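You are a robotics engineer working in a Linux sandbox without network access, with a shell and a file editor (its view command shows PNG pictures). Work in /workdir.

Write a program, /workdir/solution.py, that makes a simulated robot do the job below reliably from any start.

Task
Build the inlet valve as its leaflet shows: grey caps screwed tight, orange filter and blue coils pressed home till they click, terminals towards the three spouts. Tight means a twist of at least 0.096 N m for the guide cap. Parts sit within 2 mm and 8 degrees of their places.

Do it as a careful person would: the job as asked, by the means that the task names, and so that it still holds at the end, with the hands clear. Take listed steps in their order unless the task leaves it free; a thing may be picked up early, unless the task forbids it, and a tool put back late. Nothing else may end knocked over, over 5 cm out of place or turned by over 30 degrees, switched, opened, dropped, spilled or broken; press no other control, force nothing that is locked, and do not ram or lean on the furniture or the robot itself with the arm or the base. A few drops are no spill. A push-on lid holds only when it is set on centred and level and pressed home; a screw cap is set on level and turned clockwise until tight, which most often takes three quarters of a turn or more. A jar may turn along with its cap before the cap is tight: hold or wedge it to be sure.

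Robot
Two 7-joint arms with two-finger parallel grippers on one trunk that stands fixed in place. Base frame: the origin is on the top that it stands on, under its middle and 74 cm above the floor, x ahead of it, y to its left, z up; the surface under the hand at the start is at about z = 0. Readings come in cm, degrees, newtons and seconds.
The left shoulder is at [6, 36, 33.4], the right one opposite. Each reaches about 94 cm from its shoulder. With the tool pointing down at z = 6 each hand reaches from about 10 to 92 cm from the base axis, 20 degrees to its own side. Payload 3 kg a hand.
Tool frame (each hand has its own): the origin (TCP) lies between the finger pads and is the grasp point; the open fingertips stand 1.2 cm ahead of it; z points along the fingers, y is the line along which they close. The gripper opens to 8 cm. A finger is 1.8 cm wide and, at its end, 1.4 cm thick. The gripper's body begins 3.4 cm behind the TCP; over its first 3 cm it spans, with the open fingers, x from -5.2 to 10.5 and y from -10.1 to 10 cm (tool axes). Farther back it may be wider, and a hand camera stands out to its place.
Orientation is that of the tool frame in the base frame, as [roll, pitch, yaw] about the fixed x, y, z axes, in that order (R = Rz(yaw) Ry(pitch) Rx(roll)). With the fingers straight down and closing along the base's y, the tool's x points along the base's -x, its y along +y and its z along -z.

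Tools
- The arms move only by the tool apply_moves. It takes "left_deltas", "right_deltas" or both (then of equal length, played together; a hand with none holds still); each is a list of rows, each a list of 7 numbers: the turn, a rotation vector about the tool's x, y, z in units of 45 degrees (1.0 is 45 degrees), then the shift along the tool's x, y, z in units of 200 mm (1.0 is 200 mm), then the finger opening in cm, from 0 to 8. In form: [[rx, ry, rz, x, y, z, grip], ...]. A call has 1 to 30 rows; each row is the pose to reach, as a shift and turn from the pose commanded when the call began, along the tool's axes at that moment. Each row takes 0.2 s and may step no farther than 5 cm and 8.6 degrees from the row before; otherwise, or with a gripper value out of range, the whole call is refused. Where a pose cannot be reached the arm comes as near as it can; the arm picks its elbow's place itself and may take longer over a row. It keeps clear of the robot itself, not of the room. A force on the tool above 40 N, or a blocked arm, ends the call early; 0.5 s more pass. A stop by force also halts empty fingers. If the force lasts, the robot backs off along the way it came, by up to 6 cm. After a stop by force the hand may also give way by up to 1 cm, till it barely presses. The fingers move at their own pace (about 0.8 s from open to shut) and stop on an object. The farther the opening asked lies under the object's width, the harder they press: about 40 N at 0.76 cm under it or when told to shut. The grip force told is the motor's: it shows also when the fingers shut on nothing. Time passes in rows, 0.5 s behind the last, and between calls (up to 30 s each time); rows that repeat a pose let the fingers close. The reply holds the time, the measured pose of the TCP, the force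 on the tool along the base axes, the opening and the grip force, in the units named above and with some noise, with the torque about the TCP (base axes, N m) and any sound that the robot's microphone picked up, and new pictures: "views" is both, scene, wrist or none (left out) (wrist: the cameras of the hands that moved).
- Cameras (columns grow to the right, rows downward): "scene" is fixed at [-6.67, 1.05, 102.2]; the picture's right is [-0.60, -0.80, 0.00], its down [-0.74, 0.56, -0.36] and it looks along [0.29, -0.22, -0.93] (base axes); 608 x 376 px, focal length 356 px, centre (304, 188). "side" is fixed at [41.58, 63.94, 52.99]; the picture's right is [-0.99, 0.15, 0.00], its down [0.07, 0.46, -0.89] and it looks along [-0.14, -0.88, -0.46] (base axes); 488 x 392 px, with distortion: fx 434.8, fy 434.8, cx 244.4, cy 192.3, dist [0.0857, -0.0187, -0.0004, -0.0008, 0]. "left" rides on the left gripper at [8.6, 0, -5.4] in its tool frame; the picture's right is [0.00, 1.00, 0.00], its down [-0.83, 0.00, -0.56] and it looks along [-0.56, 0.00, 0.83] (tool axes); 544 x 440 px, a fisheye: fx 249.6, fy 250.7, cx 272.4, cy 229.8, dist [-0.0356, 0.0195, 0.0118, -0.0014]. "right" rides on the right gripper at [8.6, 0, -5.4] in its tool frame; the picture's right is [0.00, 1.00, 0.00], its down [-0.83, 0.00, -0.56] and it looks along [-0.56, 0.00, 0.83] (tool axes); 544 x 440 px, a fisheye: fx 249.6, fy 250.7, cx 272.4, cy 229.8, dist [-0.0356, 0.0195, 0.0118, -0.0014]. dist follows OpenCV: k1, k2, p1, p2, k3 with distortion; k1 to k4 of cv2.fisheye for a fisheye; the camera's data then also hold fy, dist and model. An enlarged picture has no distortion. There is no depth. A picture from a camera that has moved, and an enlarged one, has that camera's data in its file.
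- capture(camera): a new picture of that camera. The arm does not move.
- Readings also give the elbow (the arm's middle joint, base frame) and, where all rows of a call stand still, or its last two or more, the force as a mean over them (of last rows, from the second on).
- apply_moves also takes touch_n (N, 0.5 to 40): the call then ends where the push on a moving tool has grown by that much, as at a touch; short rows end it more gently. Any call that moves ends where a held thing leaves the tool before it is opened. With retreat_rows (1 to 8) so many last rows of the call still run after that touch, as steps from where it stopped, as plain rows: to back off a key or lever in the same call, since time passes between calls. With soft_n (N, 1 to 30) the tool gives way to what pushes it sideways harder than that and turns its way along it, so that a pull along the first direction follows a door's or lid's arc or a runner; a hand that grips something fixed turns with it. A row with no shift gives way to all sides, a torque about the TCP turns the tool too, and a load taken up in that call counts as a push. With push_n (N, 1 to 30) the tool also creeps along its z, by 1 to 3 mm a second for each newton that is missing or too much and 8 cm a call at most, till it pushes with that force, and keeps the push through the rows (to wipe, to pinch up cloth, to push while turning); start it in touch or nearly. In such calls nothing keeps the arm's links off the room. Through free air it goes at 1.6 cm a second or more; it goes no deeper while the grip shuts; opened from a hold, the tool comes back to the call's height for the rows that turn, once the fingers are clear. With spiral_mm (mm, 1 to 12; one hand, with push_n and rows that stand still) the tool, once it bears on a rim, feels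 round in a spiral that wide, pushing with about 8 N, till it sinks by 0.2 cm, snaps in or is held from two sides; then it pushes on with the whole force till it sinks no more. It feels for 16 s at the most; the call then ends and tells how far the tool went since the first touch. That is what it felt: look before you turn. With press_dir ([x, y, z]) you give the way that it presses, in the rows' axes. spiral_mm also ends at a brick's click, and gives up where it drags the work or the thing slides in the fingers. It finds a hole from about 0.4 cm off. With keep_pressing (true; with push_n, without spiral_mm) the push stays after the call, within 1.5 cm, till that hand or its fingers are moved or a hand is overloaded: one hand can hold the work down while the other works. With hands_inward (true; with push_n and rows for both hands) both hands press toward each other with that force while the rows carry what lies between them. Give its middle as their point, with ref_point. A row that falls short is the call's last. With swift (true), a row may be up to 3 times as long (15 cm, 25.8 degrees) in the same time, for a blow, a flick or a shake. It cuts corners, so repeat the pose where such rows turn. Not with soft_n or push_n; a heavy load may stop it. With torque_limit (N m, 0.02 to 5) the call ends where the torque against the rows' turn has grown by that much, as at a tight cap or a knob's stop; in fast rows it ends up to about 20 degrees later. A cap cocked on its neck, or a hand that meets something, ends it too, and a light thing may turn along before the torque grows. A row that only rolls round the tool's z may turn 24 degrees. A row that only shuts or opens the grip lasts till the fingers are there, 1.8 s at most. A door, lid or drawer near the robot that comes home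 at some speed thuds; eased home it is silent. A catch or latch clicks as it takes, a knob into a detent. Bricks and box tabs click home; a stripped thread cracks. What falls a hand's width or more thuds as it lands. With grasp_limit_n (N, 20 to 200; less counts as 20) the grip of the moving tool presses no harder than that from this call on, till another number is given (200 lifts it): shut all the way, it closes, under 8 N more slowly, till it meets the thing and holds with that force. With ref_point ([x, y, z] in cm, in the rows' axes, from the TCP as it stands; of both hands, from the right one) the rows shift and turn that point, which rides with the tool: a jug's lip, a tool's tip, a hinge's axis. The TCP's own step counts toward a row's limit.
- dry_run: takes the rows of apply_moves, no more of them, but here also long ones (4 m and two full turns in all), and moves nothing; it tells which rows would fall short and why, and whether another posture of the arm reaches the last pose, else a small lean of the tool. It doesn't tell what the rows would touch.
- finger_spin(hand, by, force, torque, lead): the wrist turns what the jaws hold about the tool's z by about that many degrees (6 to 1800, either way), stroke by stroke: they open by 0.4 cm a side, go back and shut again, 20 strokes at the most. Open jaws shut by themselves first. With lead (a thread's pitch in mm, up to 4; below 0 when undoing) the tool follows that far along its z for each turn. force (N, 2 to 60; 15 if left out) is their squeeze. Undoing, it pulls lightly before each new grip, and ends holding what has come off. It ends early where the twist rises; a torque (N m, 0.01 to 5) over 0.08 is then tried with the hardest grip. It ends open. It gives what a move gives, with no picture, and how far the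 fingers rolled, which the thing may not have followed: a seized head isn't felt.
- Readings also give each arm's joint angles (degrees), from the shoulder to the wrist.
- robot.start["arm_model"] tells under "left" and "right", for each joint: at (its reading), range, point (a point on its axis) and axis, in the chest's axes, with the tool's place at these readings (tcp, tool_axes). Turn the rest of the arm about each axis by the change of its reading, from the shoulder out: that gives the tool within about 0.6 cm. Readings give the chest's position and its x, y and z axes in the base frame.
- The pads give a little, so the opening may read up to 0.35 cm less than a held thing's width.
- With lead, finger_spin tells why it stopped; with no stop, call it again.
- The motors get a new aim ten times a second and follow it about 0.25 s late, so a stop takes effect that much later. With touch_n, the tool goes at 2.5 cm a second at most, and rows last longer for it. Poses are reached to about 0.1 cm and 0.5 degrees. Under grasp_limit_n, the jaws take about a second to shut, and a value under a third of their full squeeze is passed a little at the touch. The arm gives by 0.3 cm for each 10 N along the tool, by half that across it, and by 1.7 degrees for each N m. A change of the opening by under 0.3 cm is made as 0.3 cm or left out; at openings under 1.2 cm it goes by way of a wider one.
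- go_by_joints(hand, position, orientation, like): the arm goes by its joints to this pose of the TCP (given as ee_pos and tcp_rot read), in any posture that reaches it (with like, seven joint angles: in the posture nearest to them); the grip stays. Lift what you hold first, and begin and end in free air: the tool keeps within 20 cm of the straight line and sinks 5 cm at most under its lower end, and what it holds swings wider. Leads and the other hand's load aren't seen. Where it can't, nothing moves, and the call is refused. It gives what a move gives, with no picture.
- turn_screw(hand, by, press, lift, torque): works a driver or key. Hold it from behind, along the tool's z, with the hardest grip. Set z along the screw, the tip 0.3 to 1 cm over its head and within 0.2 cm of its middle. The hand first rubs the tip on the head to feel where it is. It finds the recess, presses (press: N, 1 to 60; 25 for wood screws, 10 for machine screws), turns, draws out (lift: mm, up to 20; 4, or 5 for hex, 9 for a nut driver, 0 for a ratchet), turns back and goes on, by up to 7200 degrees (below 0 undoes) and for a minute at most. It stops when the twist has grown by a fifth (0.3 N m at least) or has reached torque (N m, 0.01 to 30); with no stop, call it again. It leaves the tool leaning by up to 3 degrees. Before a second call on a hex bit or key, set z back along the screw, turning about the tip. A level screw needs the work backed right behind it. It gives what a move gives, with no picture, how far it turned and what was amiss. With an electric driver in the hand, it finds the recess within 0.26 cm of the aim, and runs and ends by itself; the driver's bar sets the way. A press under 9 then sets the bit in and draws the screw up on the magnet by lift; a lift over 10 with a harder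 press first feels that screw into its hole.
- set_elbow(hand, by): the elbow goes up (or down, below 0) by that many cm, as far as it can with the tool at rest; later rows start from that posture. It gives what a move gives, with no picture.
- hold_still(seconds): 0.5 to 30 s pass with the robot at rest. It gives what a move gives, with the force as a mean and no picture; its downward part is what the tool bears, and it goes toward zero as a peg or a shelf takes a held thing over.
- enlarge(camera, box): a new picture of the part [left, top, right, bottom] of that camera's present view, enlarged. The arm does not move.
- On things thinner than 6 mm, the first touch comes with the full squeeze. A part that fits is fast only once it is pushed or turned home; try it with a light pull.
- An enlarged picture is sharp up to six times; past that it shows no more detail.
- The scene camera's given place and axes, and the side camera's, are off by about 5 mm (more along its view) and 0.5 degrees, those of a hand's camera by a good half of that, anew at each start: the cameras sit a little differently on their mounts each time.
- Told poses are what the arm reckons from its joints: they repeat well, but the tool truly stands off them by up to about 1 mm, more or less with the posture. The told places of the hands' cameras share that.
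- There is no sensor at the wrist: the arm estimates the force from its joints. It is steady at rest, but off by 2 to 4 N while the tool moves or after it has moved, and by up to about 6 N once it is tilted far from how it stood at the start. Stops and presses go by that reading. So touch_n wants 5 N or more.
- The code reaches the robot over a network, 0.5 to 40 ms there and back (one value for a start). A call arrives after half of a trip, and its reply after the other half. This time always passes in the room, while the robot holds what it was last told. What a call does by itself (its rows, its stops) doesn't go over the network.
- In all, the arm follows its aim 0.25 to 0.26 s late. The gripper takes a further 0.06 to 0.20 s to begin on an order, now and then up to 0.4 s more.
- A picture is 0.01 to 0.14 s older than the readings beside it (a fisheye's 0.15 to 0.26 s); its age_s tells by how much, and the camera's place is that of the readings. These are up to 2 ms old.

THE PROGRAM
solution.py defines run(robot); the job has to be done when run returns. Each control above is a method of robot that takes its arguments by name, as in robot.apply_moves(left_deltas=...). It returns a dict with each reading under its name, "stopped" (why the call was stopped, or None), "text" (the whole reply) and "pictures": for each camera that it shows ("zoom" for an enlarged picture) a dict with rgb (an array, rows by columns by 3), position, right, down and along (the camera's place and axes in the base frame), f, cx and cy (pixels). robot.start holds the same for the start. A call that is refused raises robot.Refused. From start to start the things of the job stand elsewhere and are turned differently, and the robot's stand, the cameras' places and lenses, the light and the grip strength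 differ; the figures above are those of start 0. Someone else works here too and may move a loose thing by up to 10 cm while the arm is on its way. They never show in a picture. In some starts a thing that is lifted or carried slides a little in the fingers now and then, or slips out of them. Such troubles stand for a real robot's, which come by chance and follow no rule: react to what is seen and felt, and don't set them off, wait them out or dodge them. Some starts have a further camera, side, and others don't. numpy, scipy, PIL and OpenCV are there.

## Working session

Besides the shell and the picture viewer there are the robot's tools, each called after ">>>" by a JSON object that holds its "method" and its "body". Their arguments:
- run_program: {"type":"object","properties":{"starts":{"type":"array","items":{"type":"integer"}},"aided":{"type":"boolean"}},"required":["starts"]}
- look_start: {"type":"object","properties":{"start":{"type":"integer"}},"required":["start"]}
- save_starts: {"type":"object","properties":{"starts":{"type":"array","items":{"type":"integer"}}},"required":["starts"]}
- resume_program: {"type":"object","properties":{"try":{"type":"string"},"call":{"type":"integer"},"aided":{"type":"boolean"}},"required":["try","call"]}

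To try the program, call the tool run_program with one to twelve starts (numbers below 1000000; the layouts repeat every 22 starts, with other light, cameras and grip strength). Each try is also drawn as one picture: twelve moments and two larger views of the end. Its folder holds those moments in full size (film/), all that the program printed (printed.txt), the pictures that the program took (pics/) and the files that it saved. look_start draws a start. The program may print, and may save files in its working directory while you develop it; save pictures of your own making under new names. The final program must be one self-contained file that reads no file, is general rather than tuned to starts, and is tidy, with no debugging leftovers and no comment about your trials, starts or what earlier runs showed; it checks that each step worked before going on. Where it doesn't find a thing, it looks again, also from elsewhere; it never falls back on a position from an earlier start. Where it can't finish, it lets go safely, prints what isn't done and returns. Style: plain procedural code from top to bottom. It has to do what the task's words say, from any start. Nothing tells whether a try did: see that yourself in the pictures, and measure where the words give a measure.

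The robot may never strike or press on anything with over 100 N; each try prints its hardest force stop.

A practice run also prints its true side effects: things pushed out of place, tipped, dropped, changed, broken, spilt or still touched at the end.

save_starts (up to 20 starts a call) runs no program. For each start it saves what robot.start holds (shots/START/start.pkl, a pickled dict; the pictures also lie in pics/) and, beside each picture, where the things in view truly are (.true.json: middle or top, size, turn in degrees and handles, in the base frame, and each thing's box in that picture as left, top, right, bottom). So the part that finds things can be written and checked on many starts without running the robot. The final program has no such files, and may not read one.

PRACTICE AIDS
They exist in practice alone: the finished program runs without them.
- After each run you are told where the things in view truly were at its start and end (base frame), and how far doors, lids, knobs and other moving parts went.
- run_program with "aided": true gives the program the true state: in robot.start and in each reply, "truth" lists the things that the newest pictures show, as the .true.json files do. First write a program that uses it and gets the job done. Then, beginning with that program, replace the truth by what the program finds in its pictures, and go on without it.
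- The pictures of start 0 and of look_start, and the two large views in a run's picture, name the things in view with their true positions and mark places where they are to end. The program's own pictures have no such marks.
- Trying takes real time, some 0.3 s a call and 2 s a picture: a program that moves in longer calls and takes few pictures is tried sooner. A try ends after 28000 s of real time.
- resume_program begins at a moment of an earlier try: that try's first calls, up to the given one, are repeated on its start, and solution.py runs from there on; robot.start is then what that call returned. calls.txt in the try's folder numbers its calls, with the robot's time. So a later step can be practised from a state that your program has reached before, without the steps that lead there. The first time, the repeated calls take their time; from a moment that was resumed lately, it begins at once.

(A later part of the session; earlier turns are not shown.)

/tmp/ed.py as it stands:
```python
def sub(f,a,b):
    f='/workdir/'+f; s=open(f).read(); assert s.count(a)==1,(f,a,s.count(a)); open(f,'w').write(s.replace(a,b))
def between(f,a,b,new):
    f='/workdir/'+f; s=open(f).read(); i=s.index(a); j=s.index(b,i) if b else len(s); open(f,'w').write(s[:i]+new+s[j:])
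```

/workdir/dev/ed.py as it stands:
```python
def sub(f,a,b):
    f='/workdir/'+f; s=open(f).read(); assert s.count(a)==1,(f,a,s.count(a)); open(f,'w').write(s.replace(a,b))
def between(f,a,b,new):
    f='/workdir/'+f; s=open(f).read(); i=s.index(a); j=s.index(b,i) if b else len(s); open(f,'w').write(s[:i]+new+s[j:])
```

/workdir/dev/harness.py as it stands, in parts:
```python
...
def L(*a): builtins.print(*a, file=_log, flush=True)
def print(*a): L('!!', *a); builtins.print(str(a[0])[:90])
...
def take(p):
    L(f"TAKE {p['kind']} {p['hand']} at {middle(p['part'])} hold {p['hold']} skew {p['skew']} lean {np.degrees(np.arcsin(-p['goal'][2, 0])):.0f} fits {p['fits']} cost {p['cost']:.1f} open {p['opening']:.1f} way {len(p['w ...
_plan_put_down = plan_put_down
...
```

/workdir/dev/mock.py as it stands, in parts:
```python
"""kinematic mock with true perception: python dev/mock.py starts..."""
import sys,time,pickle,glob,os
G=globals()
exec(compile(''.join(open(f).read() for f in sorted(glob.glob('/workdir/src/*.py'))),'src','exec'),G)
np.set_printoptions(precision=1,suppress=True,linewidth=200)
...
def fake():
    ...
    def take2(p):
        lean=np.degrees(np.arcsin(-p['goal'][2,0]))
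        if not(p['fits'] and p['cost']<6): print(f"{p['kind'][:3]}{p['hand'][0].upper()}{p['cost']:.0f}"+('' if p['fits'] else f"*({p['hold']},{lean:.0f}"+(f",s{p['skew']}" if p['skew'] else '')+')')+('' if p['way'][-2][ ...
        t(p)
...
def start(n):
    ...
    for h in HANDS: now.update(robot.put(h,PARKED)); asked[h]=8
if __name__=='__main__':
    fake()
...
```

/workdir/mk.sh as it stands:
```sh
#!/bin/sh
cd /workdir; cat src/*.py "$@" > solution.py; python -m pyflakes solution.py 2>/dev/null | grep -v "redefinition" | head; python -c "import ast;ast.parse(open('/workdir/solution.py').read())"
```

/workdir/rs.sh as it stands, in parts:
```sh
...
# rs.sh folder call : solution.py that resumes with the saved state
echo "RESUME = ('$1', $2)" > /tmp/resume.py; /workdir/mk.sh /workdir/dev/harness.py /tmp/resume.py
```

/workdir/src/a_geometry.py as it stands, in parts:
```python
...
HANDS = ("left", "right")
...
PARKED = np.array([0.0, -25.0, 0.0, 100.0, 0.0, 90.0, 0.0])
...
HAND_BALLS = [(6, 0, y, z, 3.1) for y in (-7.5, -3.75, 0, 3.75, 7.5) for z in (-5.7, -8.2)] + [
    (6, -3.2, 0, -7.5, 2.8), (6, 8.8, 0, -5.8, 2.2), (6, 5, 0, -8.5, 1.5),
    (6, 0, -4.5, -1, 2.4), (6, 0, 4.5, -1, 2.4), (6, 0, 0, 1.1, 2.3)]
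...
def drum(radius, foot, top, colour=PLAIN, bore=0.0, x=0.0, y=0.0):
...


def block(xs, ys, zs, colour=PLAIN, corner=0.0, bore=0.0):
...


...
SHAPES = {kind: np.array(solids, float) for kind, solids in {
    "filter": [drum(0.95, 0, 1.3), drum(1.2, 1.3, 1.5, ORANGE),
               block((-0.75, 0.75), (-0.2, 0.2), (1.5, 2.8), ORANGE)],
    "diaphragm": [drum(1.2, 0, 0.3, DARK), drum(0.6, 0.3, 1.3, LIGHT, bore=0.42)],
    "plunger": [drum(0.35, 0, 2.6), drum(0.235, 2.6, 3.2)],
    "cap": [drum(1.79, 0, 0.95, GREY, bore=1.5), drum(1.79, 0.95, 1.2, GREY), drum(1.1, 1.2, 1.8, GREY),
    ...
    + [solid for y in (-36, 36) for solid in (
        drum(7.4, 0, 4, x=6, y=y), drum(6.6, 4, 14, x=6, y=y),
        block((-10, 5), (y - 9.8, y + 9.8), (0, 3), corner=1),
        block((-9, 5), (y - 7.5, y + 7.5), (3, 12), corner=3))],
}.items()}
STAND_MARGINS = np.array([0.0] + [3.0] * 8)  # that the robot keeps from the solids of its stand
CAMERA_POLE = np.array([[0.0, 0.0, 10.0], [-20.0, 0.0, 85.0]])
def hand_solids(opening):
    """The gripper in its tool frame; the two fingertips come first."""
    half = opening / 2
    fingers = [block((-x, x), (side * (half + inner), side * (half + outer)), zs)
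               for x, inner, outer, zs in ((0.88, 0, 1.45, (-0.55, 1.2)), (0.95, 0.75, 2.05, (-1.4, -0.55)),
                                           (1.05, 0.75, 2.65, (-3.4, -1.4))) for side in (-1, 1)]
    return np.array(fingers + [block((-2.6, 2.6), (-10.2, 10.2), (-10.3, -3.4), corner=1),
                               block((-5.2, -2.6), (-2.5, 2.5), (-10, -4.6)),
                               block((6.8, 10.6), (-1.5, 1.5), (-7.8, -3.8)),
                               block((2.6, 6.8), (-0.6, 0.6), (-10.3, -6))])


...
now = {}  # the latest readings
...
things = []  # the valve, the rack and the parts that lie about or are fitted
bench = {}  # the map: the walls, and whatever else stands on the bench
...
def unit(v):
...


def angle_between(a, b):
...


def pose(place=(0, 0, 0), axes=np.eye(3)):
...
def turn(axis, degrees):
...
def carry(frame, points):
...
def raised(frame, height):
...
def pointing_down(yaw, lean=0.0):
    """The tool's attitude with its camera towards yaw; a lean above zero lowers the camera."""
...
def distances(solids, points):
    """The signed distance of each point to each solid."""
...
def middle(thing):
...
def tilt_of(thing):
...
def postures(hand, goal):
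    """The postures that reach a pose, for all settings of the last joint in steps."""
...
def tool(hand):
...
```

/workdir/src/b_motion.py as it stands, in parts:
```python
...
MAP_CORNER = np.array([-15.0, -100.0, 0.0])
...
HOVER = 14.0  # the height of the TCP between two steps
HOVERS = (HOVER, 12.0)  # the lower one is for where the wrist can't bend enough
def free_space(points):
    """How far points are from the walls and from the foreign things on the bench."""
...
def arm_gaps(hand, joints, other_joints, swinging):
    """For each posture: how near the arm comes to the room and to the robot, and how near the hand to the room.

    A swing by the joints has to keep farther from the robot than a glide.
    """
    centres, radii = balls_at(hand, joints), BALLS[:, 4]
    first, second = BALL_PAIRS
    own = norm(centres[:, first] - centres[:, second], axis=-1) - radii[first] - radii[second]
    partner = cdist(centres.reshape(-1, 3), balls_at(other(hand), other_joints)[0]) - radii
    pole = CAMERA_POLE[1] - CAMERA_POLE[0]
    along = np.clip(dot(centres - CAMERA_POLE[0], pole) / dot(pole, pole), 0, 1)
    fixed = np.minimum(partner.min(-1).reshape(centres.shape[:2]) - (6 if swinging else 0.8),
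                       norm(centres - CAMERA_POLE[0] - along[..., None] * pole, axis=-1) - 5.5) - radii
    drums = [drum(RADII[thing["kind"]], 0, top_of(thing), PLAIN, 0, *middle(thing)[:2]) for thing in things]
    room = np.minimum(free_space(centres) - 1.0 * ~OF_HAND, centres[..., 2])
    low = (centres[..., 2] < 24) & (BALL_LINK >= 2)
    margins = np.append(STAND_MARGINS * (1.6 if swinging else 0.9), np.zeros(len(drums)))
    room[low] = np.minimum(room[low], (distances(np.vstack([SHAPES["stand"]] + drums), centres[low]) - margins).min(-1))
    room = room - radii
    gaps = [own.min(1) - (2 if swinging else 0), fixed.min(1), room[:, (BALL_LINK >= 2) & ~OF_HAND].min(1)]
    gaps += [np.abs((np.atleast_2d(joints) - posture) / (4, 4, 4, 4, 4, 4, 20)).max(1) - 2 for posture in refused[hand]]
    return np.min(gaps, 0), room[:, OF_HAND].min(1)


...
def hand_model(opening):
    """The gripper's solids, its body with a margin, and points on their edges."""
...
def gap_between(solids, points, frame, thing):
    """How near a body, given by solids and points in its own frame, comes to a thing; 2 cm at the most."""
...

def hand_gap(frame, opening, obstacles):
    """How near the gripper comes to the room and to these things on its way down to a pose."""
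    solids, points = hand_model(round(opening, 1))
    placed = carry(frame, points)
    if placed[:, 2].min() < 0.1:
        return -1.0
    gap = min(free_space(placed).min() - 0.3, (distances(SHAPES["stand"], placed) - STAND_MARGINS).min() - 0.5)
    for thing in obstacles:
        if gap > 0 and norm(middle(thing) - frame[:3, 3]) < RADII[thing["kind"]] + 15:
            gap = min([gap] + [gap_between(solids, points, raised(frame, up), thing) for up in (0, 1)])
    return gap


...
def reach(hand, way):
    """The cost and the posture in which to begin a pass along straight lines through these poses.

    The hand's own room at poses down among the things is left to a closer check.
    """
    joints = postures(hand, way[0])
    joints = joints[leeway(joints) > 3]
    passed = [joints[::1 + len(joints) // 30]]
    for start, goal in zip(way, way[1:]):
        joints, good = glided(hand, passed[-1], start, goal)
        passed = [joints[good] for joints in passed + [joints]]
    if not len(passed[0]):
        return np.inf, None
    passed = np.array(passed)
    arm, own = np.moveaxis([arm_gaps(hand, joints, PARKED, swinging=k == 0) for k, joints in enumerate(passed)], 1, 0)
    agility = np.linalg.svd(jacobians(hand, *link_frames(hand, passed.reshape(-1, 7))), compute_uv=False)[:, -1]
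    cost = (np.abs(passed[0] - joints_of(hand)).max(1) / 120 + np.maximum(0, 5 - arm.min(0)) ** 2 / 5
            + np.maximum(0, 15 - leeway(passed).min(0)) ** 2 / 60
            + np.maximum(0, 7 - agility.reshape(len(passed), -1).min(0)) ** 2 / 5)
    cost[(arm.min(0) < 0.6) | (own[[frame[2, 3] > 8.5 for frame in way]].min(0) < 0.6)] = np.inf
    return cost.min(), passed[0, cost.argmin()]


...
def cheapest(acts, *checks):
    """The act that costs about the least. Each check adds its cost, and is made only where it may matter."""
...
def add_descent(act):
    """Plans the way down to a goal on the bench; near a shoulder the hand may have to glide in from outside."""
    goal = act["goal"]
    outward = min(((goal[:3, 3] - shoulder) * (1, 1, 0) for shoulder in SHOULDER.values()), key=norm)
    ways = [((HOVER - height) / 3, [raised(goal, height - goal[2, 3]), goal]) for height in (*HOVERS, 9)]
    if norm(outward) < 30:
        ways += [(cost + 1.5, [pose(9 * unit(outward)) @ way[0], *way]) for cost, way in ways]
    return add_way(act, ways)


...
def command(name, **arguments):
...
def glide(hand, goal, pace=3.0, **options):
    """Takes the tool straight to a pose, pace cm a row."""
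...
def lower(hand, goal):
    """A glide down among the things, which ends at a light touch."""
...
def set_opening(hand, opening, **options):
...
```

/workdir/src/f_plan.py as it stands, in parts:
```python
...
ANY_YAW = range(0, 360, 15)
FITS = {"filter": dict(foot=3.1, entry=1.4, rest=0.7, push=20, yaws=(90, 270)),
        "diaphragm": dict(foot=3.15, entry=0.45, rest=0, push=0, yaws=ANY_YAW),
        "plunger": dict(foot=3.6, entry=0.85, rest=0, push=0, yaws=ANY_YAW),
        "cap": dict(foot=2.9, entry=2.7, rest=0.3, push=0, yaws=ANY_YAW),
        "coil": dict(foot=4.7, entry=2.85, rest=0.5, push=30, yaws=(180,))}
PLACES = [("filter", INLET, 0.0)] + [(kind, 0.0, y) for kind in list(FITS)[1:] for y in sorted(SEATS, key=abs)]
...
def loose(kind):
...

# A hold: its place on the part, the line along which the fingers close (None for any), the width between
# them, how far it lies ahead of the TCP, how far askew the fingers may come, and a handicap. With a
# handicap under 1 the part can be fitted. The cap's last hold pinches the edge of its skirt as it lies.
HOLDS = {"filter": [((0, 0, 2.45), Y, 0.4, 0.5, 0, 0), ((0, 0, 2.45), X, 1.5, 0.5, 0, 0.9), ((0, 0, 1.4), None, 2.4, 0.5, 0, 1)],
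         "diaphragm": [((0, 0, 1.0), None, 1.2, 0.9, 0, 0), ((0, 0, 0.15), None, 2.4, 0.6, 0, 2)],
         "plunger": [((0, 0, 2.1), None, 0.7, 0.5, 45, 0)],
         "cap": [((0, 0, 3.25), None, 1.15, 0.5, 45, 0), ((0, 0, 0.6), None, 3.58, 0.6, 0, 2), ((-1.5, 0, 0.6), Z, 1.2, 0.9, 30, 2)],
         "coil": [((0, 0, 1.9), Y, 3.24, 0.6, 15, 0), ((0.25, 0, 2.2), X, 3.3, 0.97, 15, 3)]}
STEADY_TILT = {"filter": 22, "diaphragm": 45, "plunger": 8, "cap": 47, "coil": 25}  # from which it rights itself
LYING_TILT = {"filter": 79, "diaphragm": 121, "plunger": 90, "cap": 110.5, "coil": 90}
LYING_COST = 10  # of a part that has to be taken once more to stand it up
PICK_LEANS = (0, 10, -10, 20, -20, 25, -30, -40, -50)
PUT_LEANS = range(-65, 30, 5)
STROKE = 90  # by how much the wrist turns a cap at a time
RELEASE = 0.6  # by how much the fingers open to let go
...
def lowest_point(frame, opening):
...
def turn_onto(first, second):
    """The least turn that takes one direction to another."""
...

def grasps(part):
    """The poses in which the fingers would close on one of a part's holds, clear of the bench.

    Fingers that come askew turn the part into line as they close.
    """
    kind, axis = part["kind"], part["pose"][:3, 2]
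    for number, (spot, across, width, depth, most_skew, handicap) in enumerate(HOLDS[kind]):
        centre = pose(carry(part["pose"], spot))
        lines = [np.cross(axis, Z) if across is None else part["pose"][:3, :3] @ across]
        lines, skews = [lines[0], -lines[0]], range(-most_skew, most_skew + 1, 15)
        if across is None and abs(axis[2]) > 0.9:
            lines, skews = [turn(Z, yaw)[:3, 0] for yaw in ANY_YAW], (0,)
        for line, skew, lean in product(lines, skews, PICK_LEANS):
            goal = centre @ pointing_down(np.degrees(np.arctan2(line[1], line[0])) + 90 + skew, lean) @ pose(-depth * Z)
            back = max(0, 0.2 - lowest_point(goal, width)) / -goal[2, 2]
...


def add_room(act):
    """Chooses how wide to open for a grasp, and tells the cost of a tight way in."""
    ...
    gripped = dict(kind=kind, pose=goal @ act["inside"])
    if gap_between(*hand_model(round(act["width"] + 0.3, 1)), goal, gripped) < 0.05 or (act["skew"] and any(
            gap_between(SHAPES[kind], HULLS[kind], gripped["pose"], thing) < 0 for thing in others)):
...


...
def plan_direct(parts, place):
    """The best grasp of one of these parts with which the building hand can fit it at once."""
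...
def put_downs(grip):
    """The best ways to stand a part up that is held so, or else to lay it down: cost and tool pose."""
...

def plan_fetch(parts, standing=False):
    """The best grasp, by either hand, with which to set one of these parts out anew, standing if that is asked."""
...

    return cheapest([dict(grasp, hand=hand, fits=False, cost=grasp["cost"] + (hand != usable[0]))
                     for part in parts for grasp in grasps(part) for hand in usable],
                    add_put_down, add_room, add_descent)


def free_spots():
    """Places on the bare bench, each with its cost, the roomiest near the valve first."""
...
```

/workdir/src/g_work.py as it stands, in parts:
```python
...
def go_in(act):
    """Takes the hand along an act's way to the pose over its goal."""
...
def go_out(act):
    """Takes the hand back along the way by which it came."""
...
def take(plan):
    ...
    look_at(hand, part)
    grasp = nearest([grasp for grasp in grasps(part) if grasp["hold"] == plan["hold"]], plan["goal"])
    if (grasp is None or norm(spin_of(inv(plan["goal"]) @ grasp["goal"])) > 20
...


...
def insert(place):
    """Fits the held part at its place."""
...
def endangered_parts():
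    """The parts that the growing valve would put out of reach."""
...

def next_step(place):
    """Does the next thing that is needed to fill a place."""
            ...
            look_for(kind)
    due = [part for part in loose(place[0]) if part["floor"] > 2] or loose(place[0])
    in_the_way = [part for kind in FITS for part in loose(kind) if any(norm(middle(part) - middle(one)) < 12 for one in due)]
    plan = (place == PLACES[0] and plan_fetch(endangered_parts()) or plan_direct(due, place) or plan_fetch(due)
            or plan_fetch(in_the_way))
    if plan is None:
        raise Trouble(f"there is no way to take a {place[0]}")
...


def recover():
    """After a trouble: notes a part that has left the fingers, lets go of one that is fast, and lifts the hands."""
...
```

```bash
cd /workdir && cp -r src /tmp/src_before_stretch && python - <<'EOF'
exec(open('/workdir/dev/ed.py').read())
sub('src/a_geometry.py','''        drum(7.4, 0, 4, x=6, y=y), drum(6.6, 4, 14, x=6, y=y),
''','''        drum(7.4, 0, 4, x=6, y=y), drum(0, 6.7, 14, x=6, y=y),
''')
sub('src/a_geometry.py','''STAND_MARGINS = np.array([0.0] + [3.0] * 8)  # that the robot keeps from the solids of its stand''',
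'''STAND_MARGINS = np.array([2.0] + [1.0, 10.15, 1.0, 1.5] * 2)  # that the robot keeps from the solids of its stand''')
sub('src/b_motion.py','''margins = np.append(STAND_MARGINS * (1.6 if swinging else 0.9), np.zeros(len(drums)))''',
'''margins = np.append(STAND_MARGINS + (1.2 if swinging else -0.9), np.zeros(len(drums)))''')
sub('src/b_motion.py','''def hand_gap(frame, opening, obstacles):
    """How near the gripper comes to the room and to these things on its way down to a pose."""
    solids, points = hand_model(round(opening, 1))
    placed = carry(frame, points)
    if placed[:, 2].min() < 0.1:
        return -1.0
    gap = min(free_space(placed).min() - 0.3, (distances(SHAPES["stand"], placed) - STAND_MARGINS).min() - 0.5)
''','''def hand_gap(frame, opening, obstacles):
    """How near the gripper comes to the room and to these things on its way down to a pose."""
    solids, points = hand_model(round(opening, 1))
    placed = carry(frame, points)
    if placed[:, 2].min() < 0.1:
        return -1.0
    gap = min(free_space(placed).min() - 0.3, 2 * (distances(SHAPES["stand"], placed) - STAND_MARGINS).min())
''')
sub('src/b_motion.py','''    ways = [((HOVER - height) / 3, [raised(goal, height - goal[2, 3]), goal]) for height in (*HOVERS, 9)]
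    if norm(outward) < 30:
        ways += [(cost + 1.5, [pose(9 * unit(outward)) @ way[0], *way]) for cost, way in ways]
''','''    ways = [((HOVER - height) / 3, [raised(goal, height - goal[2, 3]), goal]) for height in (*HOVERS, 9)]
    if norm(outward) < 30:
        ways += [(cost + 1.5, [pose(9 * unit(outward)) @ way[0], *way]) for cost, way in ways]
        ways += [(4, [pose(far * unit(outward) + 2 * Z) @ raised(goal, 5), raised(goal, 5), goal]) for far in (3, 6)]
''')
between('src/f_plan.py','# A hold: its place','STEADY_TILT =','''# A hold: its place on the part, the line along which the fingers close (None for any), the width between
# them, how far it lies ahead of the TCP, how far it may lie beside it, how far askew the fingers may come,
# and a handicap. With a handicap under 1 the part can be fitted. The cap's last hold pinches the edge of
# its skirt as it lies.
HOLDS = {"filter": [((0, 0, 2.45), Y, 0.4, 0.5, 0.9, 0, 0), ((0, 0, 2.45), X, 1.5, 0.5, 0.6, 0, 0.9),
                    ((0, 0, 1.4), None, 2.4, 0.5, 0.6, 0, 1)],
         "diaphragm": [((0, 0, 1.0), None, 1.2, 0.9, 0.65, 0, 0), ((0, 0, 0.15), None, 2.4, 0.6, 0.65, 0, 2)],
         "plunger": [((0, 0, 2.1), None, 0.7, 0.5, 0.6, 45, 0)],
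         "cap": [((0, 0, 3.25), None, 1.15, 0.5, 0.9, 45, 0), ((0, 0, 0.6), None, 3.58, 0.6, 0.6, 0, 2),
                 ((-1.5, 0, 0.6), Z, 1.2, 0.9, 0.6, 30, 2)],
         "coil": [((0, 0, 1.9), Y, 3.24, 0.6, 1.1, 15, 0), ((0.25, 0, 2.2), X, 3.3, 0.97, 1.1, 15, 3)]}
''')
sub('src/f_plan.py','''PUT_LEANS =''','''STRETCHED_LEANS = (0, 10, 15, 20, 25, 30, -20, -40, -50)
PUT_LEANS =''')
between('src/f_plan.py','def grasps(part):','def add_room(act):','''def grasps(part, stretched=False):
    """The poses in which the fingers would close on one of a part's holds, clear of the bench.

    Fingers that come askew turn the part into line as they close. Stretched grasps get at a part in a
    corner: they take it with the edge of the pads, or open wide and draw it in with one finger.
    """
    kind, axis = part["kind"], part["pose"][:3, 2]
    for number, (spot, across, width, depth, play, most_skew, handicap) in enumerate(HOLDS[kind]):
        centre = pose(carry(part["pose"], spot))
        lines = [np.cross(axis, Z) if across is None else part["pose"][:3, :3] @ across]
        most_skew = max(most_skew, 30 * stretched)
        lines, skews = [lines[0], -lines[0]], range(-most_skew, most_skew + 1, 15)
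        if across is None and abs(axis[2]) > 0.9:
            lines, skews = [turn(Z, yaw)[:3, 0] for yaw in ANY_YAW], (0,)
        for line, skew, lean in product(lines, skews, STRETCHED_LEANS if stretched else PICK_LEANS):
            frame = centre @ pointing_down(np.degrees(np.arctan2(line[1], line[0])) + 90 + skew, lean)
            gripped = centre @ turn_onto(line, frame[:3, 1]) @ inv(centre) @ part["pose"]
            span = width + angle_between(line, frame[:3, 1]) / 22
            draw = (6.9 - span) / 2
            for beside, aside in product((0, play, -play), (0, draw, -draw)) if stretched else [(0, 0)]:
                goal = frame @ pose((beside, 0, -depth))
                back = max(0, 0.2 - lowest_point(goal, width)) / -goal[2, 2]
                if depth + back < 1.15 and abs(unit(line)[2]) < 0.4:
                    goal = goal @ pose(-back * Z)
                    yield dict(part=part, kind=kind, hold=number, width=width, goal=goal @ pose(aside * Y),
                               inside=inv(goal) @ gripped, span=span + 2 * abs(aside), shoves=bool(skew or aside),
                               cost=handicap + abs(lean) / 20 + abs(skew) / 8 + 3 * abs(beside) + abs(aside),
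                               stretched=stretched, fits=handicap < 1 and lean == skew == 0 and tilt_of(part) < 15)


''')
sub('src/f_plan.py','(act["skew"] and any(','(act["shoves"] and any(')
sub('src/f_plan.py','''def plan_fetch(parts, standing=False):''','''def plan_fetch(parts, standing=False, stretched=False):''')
sub('src/f_plan.py','''                     for part in parts for grasp in grasps(part) for hand in usable],
''','''                     for part in parts for grasp in grasps(part, stretched)
                     if hand_gap(grasp["goal"], grasp["span"] + 0.6, []) > 0.1 for hand in usable],
''')
sub('src/g_work.py','''grasps(part) if grasp["hold"] == plan["hold"]]''','''grasps(part, plan["stretched"]) if grasp["hold"] == plan["hold"]]''')
between('src/g_work.py','''    due = [part for part in loose(place[0])''','''    if plan is None:''','''    due = [part for part in loose(place[0]) if part["floor"] > 2] or loose(place[0])
    plan = place == PLACES[0] and plan_to_free(endangered_parts()) or plan_direct(due, place) or plan_to_free(due)
''')
sub('src/g_work.py','''def next_step(place):''','''def plan_to_free(parts):
    """A grasp of one of these parts to set it out anew, or else of a part that is in the way of one."""
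    around = [part for kind in FITS for part in loose(kind) if any(0 < norm(middle(part) - middle(one)) < 12 for one in parts)]
    return plan_fetch(parts) or plan_fetch(parts, stretched=True) or plan_fetch(around)


def next_step(place):''')
s=open('dev/mock.py').read()
s=s.replace('''(f",s{p['skew']}" if p['skew'] else '')''','''(f",S{p['inside'][0,3]:.1f},{p['span']-p['width']:.1f}" if p['stretched'] else ',s'*p['shoves'])''')
open('dev/mock.py','w').write(s)
s=open('dev/harness.py').read()
s=s.replace("skew {p['skew']}","span {p['span'] - p['width']:.1f} str {p['stretched']}")
open('dev/harness.py','w').write(s)
EOF
cat > dev/mk2.sh <<'EOF'
#!/bin/bash
# run the mock on the given layouts, two at a time
cd /workdir; export OMP_NUM_THREADS=1 OPENBLAS_NUM_THREADS=1; mkdir -p /tmp/mock
printf '%s\n' "$@" | xargs -P2 -I{} sh -c 'timeout 500 python dev/mock.py {} > /tmp/mock/{}.txt 2>&1'
for n in "$@"; do cat /tmp/mock/$n.txt | tr '\n' ' ' | cut -c1-600; echo; done | grep .
EOF
chmod +x dev/mk2.sh; dev/mk2.sh 0 1 2 3 9 13
```

```text
 # 0 left: Traceback (most recent call last):   File "/workdir/dev/mock.py", line 55, in <module>     choose_builder(); print('\n#',n,usable[0],end=': '); build(); print('| legs',robot.legs,f'{time.process_time()-t0:.0f}s',sum(bool(part_at(p)) for p in PLACES),[(t['kind'],middle(t)[:2].round(1).tolist()) for t in loose(next_place()[0])] if next_place() else '',end='')                                                          ~~~~~^^   File "src", line 1724, in build   File "src", line 1696, in next_step   File "src", line 1670, in endangered_parts   File "src", line 1183, in when_due   File "sr
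 # 1 right: filR2*(2,-0) >t0 diaR13h7E diaR13h7E pluR7 pluR10h9 capR6*(0,25) >t30 capR15*(0,-50,s) >t36 capR16*(2,-0) >t90 capR6*(0,25) >t31 coiR5*(0,20,s) >t0 there is no way to take a coil | legs 62 81s 12 [('coil', [19.2, -36.9])]
 # 2 left: coiL5*(0,10)E >t0 capL7*(0,25)E >t30 capR10*(0,-0) >t45 there is no way to take a cap | legs 45 58s 9 [('cap', [12.2, -49.4])]
 # 3 left: capR22*(0,-40,S3.1,5.8)h7E >t45 there is no way to take a diaphragm | legs 16 55s 3 [('diaphragm', [18.7, -32.7])]
 # 9 left: coiL15*(0,25,S-0.3,3.7)h7E >t15 coiR17*(1,-50,S-2.8,3.6)h12 >t10 capL9*(0,25)o1.0 >t35 capR8*(0,20) >t41 capR8*(0,20) >t40 coiL4*(0,20)E >t0 | legs 75 81s 13 
 # 13 left: diaL4*(0,-0)E >t0 coiL4*(0,10) >t0 diaL4*(0,-20) >t0 capR9*(0,-0) >t45 capL17*(1,25)E >t110 capL11*(0,-0) >t110 capL8*(0,-0) >t46 there is no way to take a cap | legs 55 95s 9 [('cap', [17.3, -41.6])]
```

```bash
cd /workdir && tail -5 /tmp/mock/0.txt; cat > dev/why.py <<'EOF'
import sys; sys.path.insert(0,'/workdir/dev')
from mock import *
from collections import Counter
def why(n,x,y,alone=True):
    start(n); part=min(things,key=lambda t:norm(middle(t)[:2]-(x,y)))
    if alone: things[:]=[t for t in things if t is part or t['kind'] in('valve','rack','plunger')]
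    t0=time.process_time(); gs=list(grasps(part,True)); a=[g for g in gs if hand_gap(g['goal'],g['span']+.6,[])>.1]
    print('#',n,part['kind'],middle(part),'all',len(gs),'clear of stand/map',len(a),f'{time.process_time()-t0:.0f}s')
    b=[g for g in a if put_downs(g)]; c=[g for g in b if add_room(g)<np.inf]
    print('  put',len(b),'room',len(c))
    D=lambda g:(g['hold'],round(np.degrees(np.arcsin(-g['goal'][2,0]))),round(np.degrees(np.arctan2(*(g['goal'][1::-1,0])))),round(g['span']-g['width'],1),round(g['goal'][2,3],1))
    if not c: print('  ',[D(g) for g in a[:12]])
    for hand in HANDS:
        ok=[];reach_=0
        for g in sorted(c,key=lambda g:g['cost'])[:60]:
            g=dict(g,hand=hand); q=postures(hand,g['goal'])
            if len(q) and (arm_gaps(hand,q,PARKED,False)[0]>.6).any():
                reach_+=1; k=add_descent(g)
                if k<np.inf: ok.append((round(k+g['cost']),D(g)))
        print('  ',hand,'goal ok',reach_,'way ok',len(ok),sorted(ok)[:3])
    return part,a,c
if __name__=='__main__':
    for a in sys.argv[1:]: why(*map(float,a.split(',')))
EOF
export OMP_NUM_THREADS=1 OPENBLAS_NUM_THREADS=1; (python dev/why.py 1,19.2,-36.9 2,12.2,-49.4 0,12.3,-25.2 > /tmp/a.txt 2>&1 & python dev/why.py 3,18.7,-32.7 13,17.3,-41.6 17,17.9,-33.9 > /tmp/b.txt 2>&1; wait); cat /tmp/a.txt /tmp/b.txt | sed 's/np.float64//g'
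```

```text
  File "src", line 480, in add_way
  File "src", line 449, in reach
    return umr_minimum(a, axis, None, out, keepdims, initial, where)
ValueError: zero-size array to reduction operation minimum which has no identity
# 1.0 coil [ 19.2 -36.9   1.4] all 1590 clear of stand/map 59 1s
  put 59 room 0
   [(0, -50, -140, (3.7), (1.6)), (1, -50, 130, (3.6), (2.8)), (1, -50, 130, (3.6), (2.0)), (1, -50, 145, (3.6), (2.0)), (1, -50, 160, (3.6), (2.0)), (1, -50, 175, (0.7), (2.0)), (1, -50, 175, (3.6), (2.0)), (1, -50, 175, (3.6), (2.0)), (1, -50, -170, (3.6), (2.0)), (1, 20, -35, (3.6), (2.7)), (1, 25, -35, (0.7), (2.6)), (1, 25, -35, (3.6), (2.6))]
   left goal ok 0 way ok 0 []
   right goal ok 0 way ok 0 []
# 2.0 cap [ 12.2 -49.4   1.3] all 2502 clear of stand/map 0 2s
  put 0 room 0
   []
   left goal ok 0 way ok 0 []
   right goal ok 0 way ok 0 []
# 0.0 coil [ 12.5 -25.1   1.4] all 1590 clear of stand/map 30 1s
  put 30 room 0
   [(0, -50, -77, (3.7), (1.6)), (1, -50, -167, (3.6), (2.0)), (1, 25, 28, (3.6), (2.6)), (1, 30, 28, (0.7), (2.6)), (1, 30, 28, (3.6), (2.6)), (1, 25, 43, (0.0), (2.6)), (1, 25, 43, (3.6), (2.6)), (1, 25, 43, (3.6), (2.6)), (1, 30, 43, (3.6), (3.0)), (1, 30, 43, (0.0), (2.6)), (1, 30, 43, (3.6), (2.6)), (1, 30, 43, (3.6), (2.6))]
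   left goal ok 0 way ok 0 []
   right goal ok 0 way ok 0 []
# 3.0 diaphragm [ 18.7 -32.7   0.6] all 1584 clear of stand/map 36 1s
  put 36 room 0
   [(0, -50, 150, (5.7), (1.6)), (0, -50, 150, (5.7), (2.1)), (0, -50, 165, (5.7), (1.6)), (0, -50, 165, (5.7), (2.1)), (0, -50, -150, (5.7), (1.6)), (0, -50, -135, (5.7), (1.6)), (0, -50, -135, (5.7), (2.1)), (0, -50, -120, (5.7), (1.6)), (0, -50, -120, (5.7), (2.1)), (0, 15, -15, (5.7), (1.7)), (0, 20, -15, (5.7), (1.6)), (0, 25, -15, (5.7), (1.8))]
   left goal ok 0 way ok 0 []
   right goal ok 0 way ok 0 []
# 13.0 cap [ 17.3 -41.6   1.3] all 2502 clear of stand/map 42 2s
  put 42 room 2
   left goal ok 0 way ok 0 []
   right goal ok 0 way ok 0 []
# 17.0 diaphragm [ 17.9 -33.9   0.7] all 1584 clear of stand/map 3 1s
  put 3 room 0
   [(0, -50, 150, (5.7), (1.6)), (0, -50, -135, (5.7), (1.6)), (0, 25, -15, (5.7), (1.7))]
   left goal ok 0 way ok 0 []
   right goal ok 0 way ok 0 []
```

```bash
cd /workdir && cat > dev/x2.py <<'EOF'


def finish():
    hand = 'left'
    set_opening(hand, 3.0)
    things_ = list(things)
    def plan(A):
        acts = []
        for cost, spot in islice(free_spots(), 60):
            for yaw in range(0, 360, 30):
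                g = turn(Z, yaw) @ A
                g = pose(np.array(spot) + (0.3 - lowest_point(g, 3.0)) * Z) @ g
                acts.append(dict(cost=cost, hand=hand, goal=g))
        def gap(a):
            solids, points = hand_model(3.0); p = carry(a['goal'], points); low = p[p[:, 2] < 4]
            ok = min(gap_between(solids, points, raised(a['goal'], -2), t) for t in things) > 0.8 and free_space(p + Z * 0.0).min() > 0.3 and hand_gap(a['goal'], 3.0, []) > 0.5
            cells = np.clip((low - MAP_CORNER)[:, :2].round().astype(int), 0, (105, 149))
            return 0 if ok and bench['bare'][cells[:, 0], cells[:, 1]].all() else np.inf
        return cheapest(acts, gap, add_descent)
    for lean, roll in ((0, 0), (35, 0), (45, 0), (55, 0), (-55, 0), (-65, 0), (0, 35), (45, 15)):
        act = plan(pointing_down(0, lean) @ turn(X, roll))
        if not act: L('PROBE none', lean, roll); continue
        try:
            go_in(act); lower(hand, raised(act['goal'], 1.5))
            glide(hand, raised(act['goal'], -2.5), pace=0.15, touch_n=6)
            command('hold_still', seconds=0.6)
            L('PROBE', lean, roll, 'tcp', tool(hand)[:3, 3], 'up', tool(hand)[2, :3], 'model lowest', lowest_point(tool(hand), 3.0), now['left_force'], now['left_wrist_torque'], now['stopped'])
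            go_out(act)
        except Trouble as e: L('PROBE trouble', e); recover()
EOF
python - <<'EOF'
exec(open('/workdir/dev/ed.py').read())
sub('/workdir/src/b_motion.py',"(own[[frame[2, 3] > 8.5 for frame in way]].min(0) < 0.6)","(own[[True] + [frame[2, 3] > 8.5 for frame in way[1:]]].min(0) < 0.6)")
EOF
./mk.sh dev/harness.py dev/x2.py
```

```text
Traceback (most recent call last):
  File "<stdin>", line 2, in <module>
  File "<string>", line 2, in sub
FileNotFoundError: [Errno 2] No such file or directory: '/workdir//workdir/src/b_motion.py'
```

>>> {"method": "run_program", "body": {"starts": [0], "aided": true}}

```text
start 0: the program ran to its end; ended at 132 s after 63 calls; force stops 0; side effects: none; picture: runs/031_start0/film.png
truly, at the start (base frame, cm): valve diaphragm middle [20.8, 10.5, 0.7], turned 129.0 degrees; valve plunger middle [20.3, 4.0, 1.9], turned 90.0 degrees; valve diaphragm middle [14.2, -17.5, 0.7], turned -150.0 degrees; valve plunger middle [24.5, 4.0, 1.9], turned 90.0 degrees; valve diaphragm middle [21.3, -3.0, 0.7], turned -49.0 degrees; valve plunger middle [28.7, 4.0, 1.9], turned 90.0 degrees; guide cap middle [36.0, -17.1, 1.3], turned 77.0 degrees; valve coil middle [38.2, -33.8, 1.4], turned -114.0 degrees; guide cap middle [29.8, -36.8, 1.3], turned -108.0 degrees; valve coil middle [12.3, -25.2, 1.4], turned -136.0 degrees; guide cap middle [36.9, -27.1, 1.3], turned 175.0 degrees; valve coil middle [27.6, -47.3, 1.4], turned -175.0 degrees; inlet filter middle [31.6, 13.0, 1.4], turned -97.0 degrees; valve leaflet middle [56.2, -19.1, 13.3], turned -85.0 degrees; blue plug middle [27.4, 16.8, 3.1], turned 90.0 degrees; brown plug middle [23.6, 16.8, 3.1], turned 90.0 degrees
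truly, at the end (base frame, cm): valve diaphragm middle [20.8, 10.5, 0.7], turned 129.0 degrees; valve plunger middle [20.3, 4.0, 1.9], turned 90.0 degrees; valve diaphragm middle [14.2, -17.5, 0.7], turned -150.0 degrees; valve plunger middle [24.5, 4.0, 1.9], turned 90.0 degrees; valve diaphragm middle [21.3, -3.0, 0.7], turned -49.0 degrees; valve plunger middle [28.7, 4.0, 1.9], turned 90.0 degrees; guide cap middle [36.0, -17.1, 1.3], turned 77.0 degrees; valve coil middle [38.2, -33.8, 1.4], turned -114.0 degrees; guide cap middle [29.8, -36.8, 1.3], turned -108.0 degrees; valve coil middle [12.3, -25.2, 1.4], turned -136.0 degrees; guide cap middle [36.9, -27.1, 1.3], turned 175.0 degrees; valve coil middle [27.6, -47.3, 1.4], turned -175.0 degrees; inlet filter middle [31.6, 13.0, 1.4], turned -97.0 degrees; valve leaflet middle [56.2, -19.1, 13.3], turned -85.0 degrees; blue plug middle [27.4, 16.8, 3.1], turned 90.0 degrees; brown plug middle [23.6, 16.8, 3.1], turned 90.0 degrees
^^
    return umr_minimum(a, axis, None, out, keepdims, initial, where)
ValueError: zero-size array to reduction operation minimum which has no identity
```

```bash
cd /workdir && cat dev/ed.py && python - <<'EOF'
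exec(open('/workdir/dev/ed.py').read())
sub('src/b_motion.py',"(own[[frame[2, 3] > 8.5 for frame in way]].min(0) < 0.6)","(own[[True] + [frame[2, 3] > 8.5 for frame in way[1:]]].min(0) < 0.6)")
EOF
cat > /tmp/t.py <<'EOF'
import sys; sys.path.insert(0,'/workdir/dev')
import mock
from mock import *
start(0); mock.L=print; mock.G['now'].update(left_wrist_torque=0)
exec(open('/workdir/dev/x2.py').read(), mock.G); mock.G['finish']()
EOF
time python /tmp/t.py && ./mk.sh dev/harness.py dev/x2.py
```

```text
def sub(f,a,b):
    f='/workdir/'+f; s=open(f).read(); assert s.count(a)==1,(f,a,s.count(a)); open(f,'w').write(s.replace(a,b))
def between(f,a,b,new):
    f='/workdir/'+f; s=open(f).read(); i=s.index(a); j=s.index(b,i) if b else len(s); open(f,'w').write(s[:i]+new+s[j:])
PROBE 0 0 tcp [37. -0. -1.] up [ 0.  0. -1.] model lowest -2.199999999904054 [0, 0, 0] 0 None
PROBE 35 0 tcp [33.  -2.   1.1] up [-0.6  0.  -0.8] model lowest -2.1999999999983726 [0, 0, 0] 0 None
PROBE 45 0 tcp [39. 10.  3.] up [-0.7 -0.  -0.7] model lowest -2.1999999999972486 [0, 0, 0] 0 None
PROBE 55 0 tcp [39.  10.   4.7] up [-0.8 -0.  -0.6] model lowest -2.199999999997848 [0, 0, 0] 0 None
PROBE none -55 0
PROBE none -65 0
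PROBE 0 35 tcp [37.  -0.   1.2] up [ 0.  -0.6 -0.8] model lowest -2.199999999999032 [0, 0, 0] 0 None
PROBE 45 15 tcp [39.   6.   3.4] up [-0.7 -0.2 -0.7] model lowest -2.1999999999969484 [0, 0, 0] 0 None
real	0m22.649s
user	0m20.901s
sys	0m0.187s
```

>>> {"method": "run_program", "body": {"starts": [0], "aided": true}}

```text
start 0: the program ran to its end; ended at 260 s after 107 calls; force stops 0; side effects: none; picture: runs/032_start0/film.png
truly, at the start (base frame, cm): valve diaphragm middle [20.8, 10.5, 0.7], turned 129.0 degrees; valve plunger middle [20.3, 4.0, 1.9], turned 90.0 degrees; valve diaphragm middle [14.2, -17.5, 0.7], turned -150.0 degrees; valve plunger middle [24.5, 4.0, 1.9], turned 90.0 degrees; valve diaphragm middle [21.3, -3.0, 0.7], turned -49.0 degrees; valve plunger middle [28.7, 4.0, 1.9], turned 90.0 degrees; guide cap middle [36.0, -17.1, 1.3], turned 77.0 degrees; valve coil middle [38.2, -33.8, 1.4], turned -114.0 degrees; guide cap middle [29.8, -36.8, 1.3], turned -108.0 degrees; valve coil middle [12.3, -25.2, 1.4], turned -136.0 degrees; guide cap middle [36.9, -27.1, 1.3], turned 175.0 degrees; valve coil middle [27.6, -47.3, 1.4], turned -175.0 degrees; inlet filter middle [31.6, 13.0, 1.4], turned -97.0 degrees; valve leaflet middle [56.2, -19.1, 13.3], turned -85.0 degrees; blue plug middle [27.4, 16.8, 3.1], turned 90.0 degrees; brown plug middle [23.6, 16.8, 3.1], turned 90.0 degrees
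truly, at the end (base frame, cm): valve diaphragm middle [20.8, 10.5, 0.7], turned 129.0 degrees; valve plunger middle [20.3, 4.0, 1.9], turned 90.0 degrees; valve diaphragm middle [14.2, -17.5, 0.7], turned -150.0 degrees; valve plunger middle [24.5, 4.0, 1.9], turned 90.0 degrees; valve diaphragm middle [21.3, -3.0, 0.7], turned -49.0 degrees; valve plunger middle [28.7, 4.0, 1.9], turned 90.0 degrees; guide cap middle [36.0, -17.1, 1.3], turned 77.0 degrees; valve coil middle [38.2, -33.8, 1.4], turned -114.0 degrees; guide cap middle [29.8, -36.8, 1.3], turned -108.0 degrees; valve coil middle [12.3, -25.2, 1.4], turned -136.0 degrees; guide cap middle [36.9, -27.1, 1.3], turned 175.0 degrees; valve coil middle [27.6, -47.3, 1.4], turned -175.0 degrees; inlet filter middle [31.6, 13.0, 1.4], turned -97.0 degrees; blue plug middle [27.4, 16.8, 3.1], turned 90.0 degrees; brown plug middle [23.6, 16.8, 3.1], turned 90.0 degrees; green plug middle [19.8, 16.8, 3.1], turned 90.0 degrees
Not fitted: filter, diaphragm, diaphragm, diaphragm, plunger, plunger, plunger, cap, cap,
```

```bash
cd /workdir && grep -E "PROBE|!!|Error" runs/032_start0/log.txt | cut -c1-250
```

```text
PROBE 0 0 tcp [37.09 -0.02  1.31] up [-0. -0. -1.] model lowest 0.10331905560588006 [2.3, 0.5, -1.1] [-0.02, 0.14, 0.23] None
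PROBE 35 0 tcp [38.95 -7.98  1.58] up [-0.58 -0.   -0.82] model lowest -1.7568788063531642 [2.4, 0.6, 0.1] [-0.1, 0.08, 0.16] None
PROBE 45 0 tcp [38.98 -4.03  3.27] up [-0.71  0.   -0.71] model lowest -1.8741001179416128 [0.4, 1.6, 0.9] [0.06, -0.08, 0.21] None
PROBE 55 0 tcp [39.07  6.07  5.07] up [-0.82 -0.   -0.57] model lowest -1.8169343808230938 [-1.4, 0.9, -0.2] [-0.32, -0.31, 0.02] None
PROBE none -55 0
PROBE none -65 0
PROBE 0 35 tcp [47.02 10.01  2.73] up [ 0.01 -0.57 -0.82] model lowest -0.6545553776503912 [0.2, 1.1, -0.1] [-0.14, -0.19, 0.0] None
PROBE 45 15 tcp [39.03  5.97  3.64] up [-0.71 -0.18 -0.68] model lowest -1.9116656696308012 [0.0, 1.0, 0.2] [-0.21, -0.22, 0.02] None
!! Not fitted: filter, diaphragm, diaphragm, diaphragm, plunger, plunger, plunger, cap, cap, cap, coil, coil, coil
```

```bash
cd /workdir && python - <<'EOF'
exec(open('/workdir/dev/ed.py').read())
sub('src/a_geometry.py','''                               block((6.8, 10.6), (-1.5, 1.5), (-7.8, -3.8)),
''','''                               block((7.2, 9.7), (-1.3, 1.3), (-7.8, -5.2)),
                               block((9.7, 10.6), (-1.3, 1.3), (-7.8, -6.2)),
''')
sub('src/a_geometry.py','(6, 8.8, 0, -5.8, 2.2)','(6, 8.9, 0, -6.5, 2.1)')
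between('src/f_plan.py','# A hold: its place','STEADY_TILT =','''# A hold: its place on the part, the line along which the fingers close (None for any), the width between
# them, how far it lies ahead of the TCP, how far it extends to the sides, how far askew the fingers may
# come, and a handicap. With a handicap under 1 the part can be fitted. The cap's last hold pinches the
# edge of its skirt as it lies.
HOLDS = {"filter": [((0, 0, 2.45), Y, 0.4, 0.5, 0.5, 0, 0), ((0, 0, 2.45), X, 1.5, 0.5, 0, 0, 0.9),
                    ((0, 0, 1.4), None, 2.4, 0.5, 0, 0, 1)],
         "diaphragm": [((0, 0, 1.0), None, 1.2, 0.9, 0, 0, 0), ((0, 0, 0.15), None, 2.4, 0.6, 0, 0, 2)],
         "plunger": [((0, 0, 2.1), None, 0.7, 0.5, 0.5, 45, 0)],
         "cap": [((0, 0, 3.25), None, 1.15, 0.5, 0.8, 45, 0), ((0, 0, 0.6), None, 3.58, 0.6, 0.3, 0, 2),
                 ((-1.5, 0, 0.6), Z, 1.2, 0.9, 0.5, 30, 2)],
         "coil": [((0, 0, 1.9), Y, 3.24, 0.6, 0.8, 15, 0), ((0.25, 0, 2.2), X, 3.3, 0.97, 0.8, 15, 3)]}
''')
between('src/f_plan.py','PICK_LEANS =','STROKE =','''PICK_LEANS = (0, 10, -10, 20, -20, 30, -30, -40, -50)
STRETCHED_LEANS = (0, 10, 15, 20, 25, 30, 35, -20, -40, -50)
PUT_LEANS = range(-65, 40, 5)
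''')
between('src/f_plan.py','def grasps(part,','def add_room(act):','''def approaches(part, hold, stretched):
    """The lines across a hold, each with a skew of the fingers to it and how far the hold then extends."""
    across, extent, most_skew = (HOLDS[part["kind"]][hold][k] for k in (1, 4, 5))
    if across is None and abs(part["pose"][2, 2]) > 0.9:
        return [(turn(Z, yaw)[:3, 0], 0, 0) for yaw in range(0, 360, 10 if stretched else 15)]
    line = unit(np.cross(part["pose"][:3, 2], Z) if across is None else part["pose"][:3, :3] @ across)
    skews = range(-40, 41, 10) if stretched else range(-most_skew, most_skew + 1, 15)
    return [(side * line, skew, extent) for side in (1, -1) for skew in skews if abs(line[2]) < 0.4]


def grasps(part, stretched=False):
    """The poses in which the fingers would close on one of a part's holds, clear of the bench.

    Fingers that come askew turn the part into line as they close. Stretched grasps get at a part in a
    corner: they take it with the edge of the pads, or open wide and draw it in with one finger.
    """
    kind = part["kind"]
    for hold, (spot, _, width, depth, _, _, handicap) in enumerate(HOLDS[kind]):
        for line, skew, extent in approaches(part, hold, stretched):
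            yaw = np.degrees(np.arctan2(line[1], line[0])) + 90
            span = width + angle_between(line, pointing_down(yaw + skew)[:3, 1]) * 0 + abs(skew) / 22
            edges = {(0, 0), (extent, 0), (-extent, 0), (extent, 0.65), (-extent, -0.65)} if stretched else [(0, 0)]
            for along, beside in edges:
                centre = pose(carry(part["pose"], spot) + along * turn(Z, yaw)[:3, 0])
                gripped = centre @ turn_onto(line, pointing_down(yaw + skew)[:3, 1]) @ inv(centre) @ part["pose"]
                for lean in STRETCHED_LEANS if stretched else PICK_LEANS:
                    goal = centre @ pointing_down(yaw + skew, lean) @ pose((beside, 0, -depth))
                    back = max(0, 0.2 - lowest_point(goal, width)) / -goal[2, 2]
                    goal = goal @ pose(-back * Z)
                    for aside in np.array([0, 1, -1][:1 + 2 * stretched]) * (6.9 - span) / 2:
                        if depth + back < 1.15:
                            yield dict(part=part, kind=kind, hold=hold, width=width, goal=goal @ pose(aside * Y),
                                       inside=inv(goal) @ gripped, span=span + 2 * abs(aside),
                                       shoves=bool(skew or aside), stretched=stretched,
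                                       cost=handicap + abs(lean) / 20 + abs(skew) / 8 + abs(along) + 3 * abs(beside) + abs(aside),
                                       fits=handicap < 1 and lean == skew == 0 and tilt_of(part) < 15)


''')
sub('src/f_plan.py',"span = width + angle_between(line, pointing_down(yaw + skew)[:3, 1]) * 0 + abs(skew) / 22","span = width + angle_between(line, pointing_down(yaw + skew)[:3, 1]) / 22")
EOF
export OMP_NUM_THREADS=1 OPENBLAS_NUM_THREADS=1; (python dev/why.py 1,19.2,-36.9 2,12.2,-49.4 0,12.3,-25.2 > /tmp/a.txt 2>&1 & python dev/why.py 3,18.7,-32.7 13,17.3,-41.6 17,17.9,-33.9 > /tmp/b.txt 2>&1; wait); cat /tmp/a.txt /tmp/b.txt | sed 's/np.float64//g'
```

```text
# 1.0 coil [ 19.2 -36.9   1.4] all 5400 clear of stand/map 360 4s
  put 360 room 48
   left goal ok 44 way ok 41 [(12, (0, 30, 30, (1.8), (2.1))), (12, (1, 20, 0, (3.6), (3.1))), (13, (0, 35, 30, (3.7), (2.0)))]
   right goal ok 48 way ok 2 [(19, (0, 35, 30, (3.7), (2.0))), (19, (1, 15, -40, (3.6), (3.0)))]
# 2.0 cap [ 12.2 -49.4   1.3] all 7884 clear of stand/map 6 6s
  put 6 room 4
   left goal ok 0 way ok 0 []
   right goal ok 0 way ok 0 []
# 0.0 coil [ 12.5 -25.1   1.4] all 5400 clear of stand/map 235 4s
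  put 235 room 45
   left goal ok 44 way ok 44 [(7, (1, 25, 43, (0.0), (3.1))), (9, (1, 20, 43, (0.0), (2.9))), (9, (1, 25, 43, (0.0), (2.8)))]
   right goal ok 44 way ok 2 [(16, (0, -50, -87, (3.7), (2.3))), (16, (0, -50, -87, (3.7), (2.3)))]
# 3.0 diaphragm [ 18.7 -32.7   0.6] all 2808 clear of stand/map 161 2s
  put 161 room 3
   left goal ok 3 way ok 3 [(8, (0, 15, -10, (5.7), (1.7))), (8, (0, 15, 40, (5.7), (1.7))), (8, (0, 25, 30, (5.7), (1.7)))]
   right goal ok 3 way ok 2 [(14, (0, 15, -10, (5.7), (1.7))), (14, (0, 15, 40, (5.7), (1.7)))]
# 13.0 cap [ 17.3 -41.6   1.3] all 7884 clear of stand/map 334 6s
  put 334 room 191
   left goal ok 0 way ok 0 []
   right goal ok 23 way ok 3 [(14, (2, 35, -13, (5.7), (3.7))), (16, (2, -40, 177, (5.7), (4.0))), (18, (2, 35, -3, (5.7), (4.1)))]
# 17.0 diaphragm [ 17.9 -33.9   0.7] all 2808 clear of stand/map 33 2s
  put 33 room 7
   left goal ok 7 way ok 7 [(7, (0, 35, 0, (0.0), (1.9))), (7, (0, 35, 0, (5.7), (1.9))), (7, (0, 35, 20, (5.7), (1.9)))]
   right goal ok 7 way ok 0 []
```

```bash
cd /workdir && python - <<'EOF'
s=open('dev/mock.py').read()
s=s.replace("sorted(glob.glob('/workdir/src/*.py'))","sorted(glob.glob(os.environ.get('SRC','/workdir/src')+'/*.py'))")
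open('dev/mock.py','w').write(s)
s=open('dev/mk2.sh').read()
s=s.replace("mkdir -p /tmp/mock","mkdir -p /tmp/mock; rm -rf /tmp/msrc; cp -r src /tmp/msrc; export SRC=/tmp/msrc")
open('dev/mk2.sh','w').write(s)
EOF
nohup dev/mk2.sh $(seq 0 21) > /tmp/mock_all.txt 2>&1 &
ls shots/2/pics; sleep 1
```

```text
000_left.json
000_left.png
000_left.true.json
000_right.json
000_right.png
000_right.true.json
000_scene.json
000_scene.png
000_scene.true.json
000_side.json
000_side.png
000_side.true.json
```

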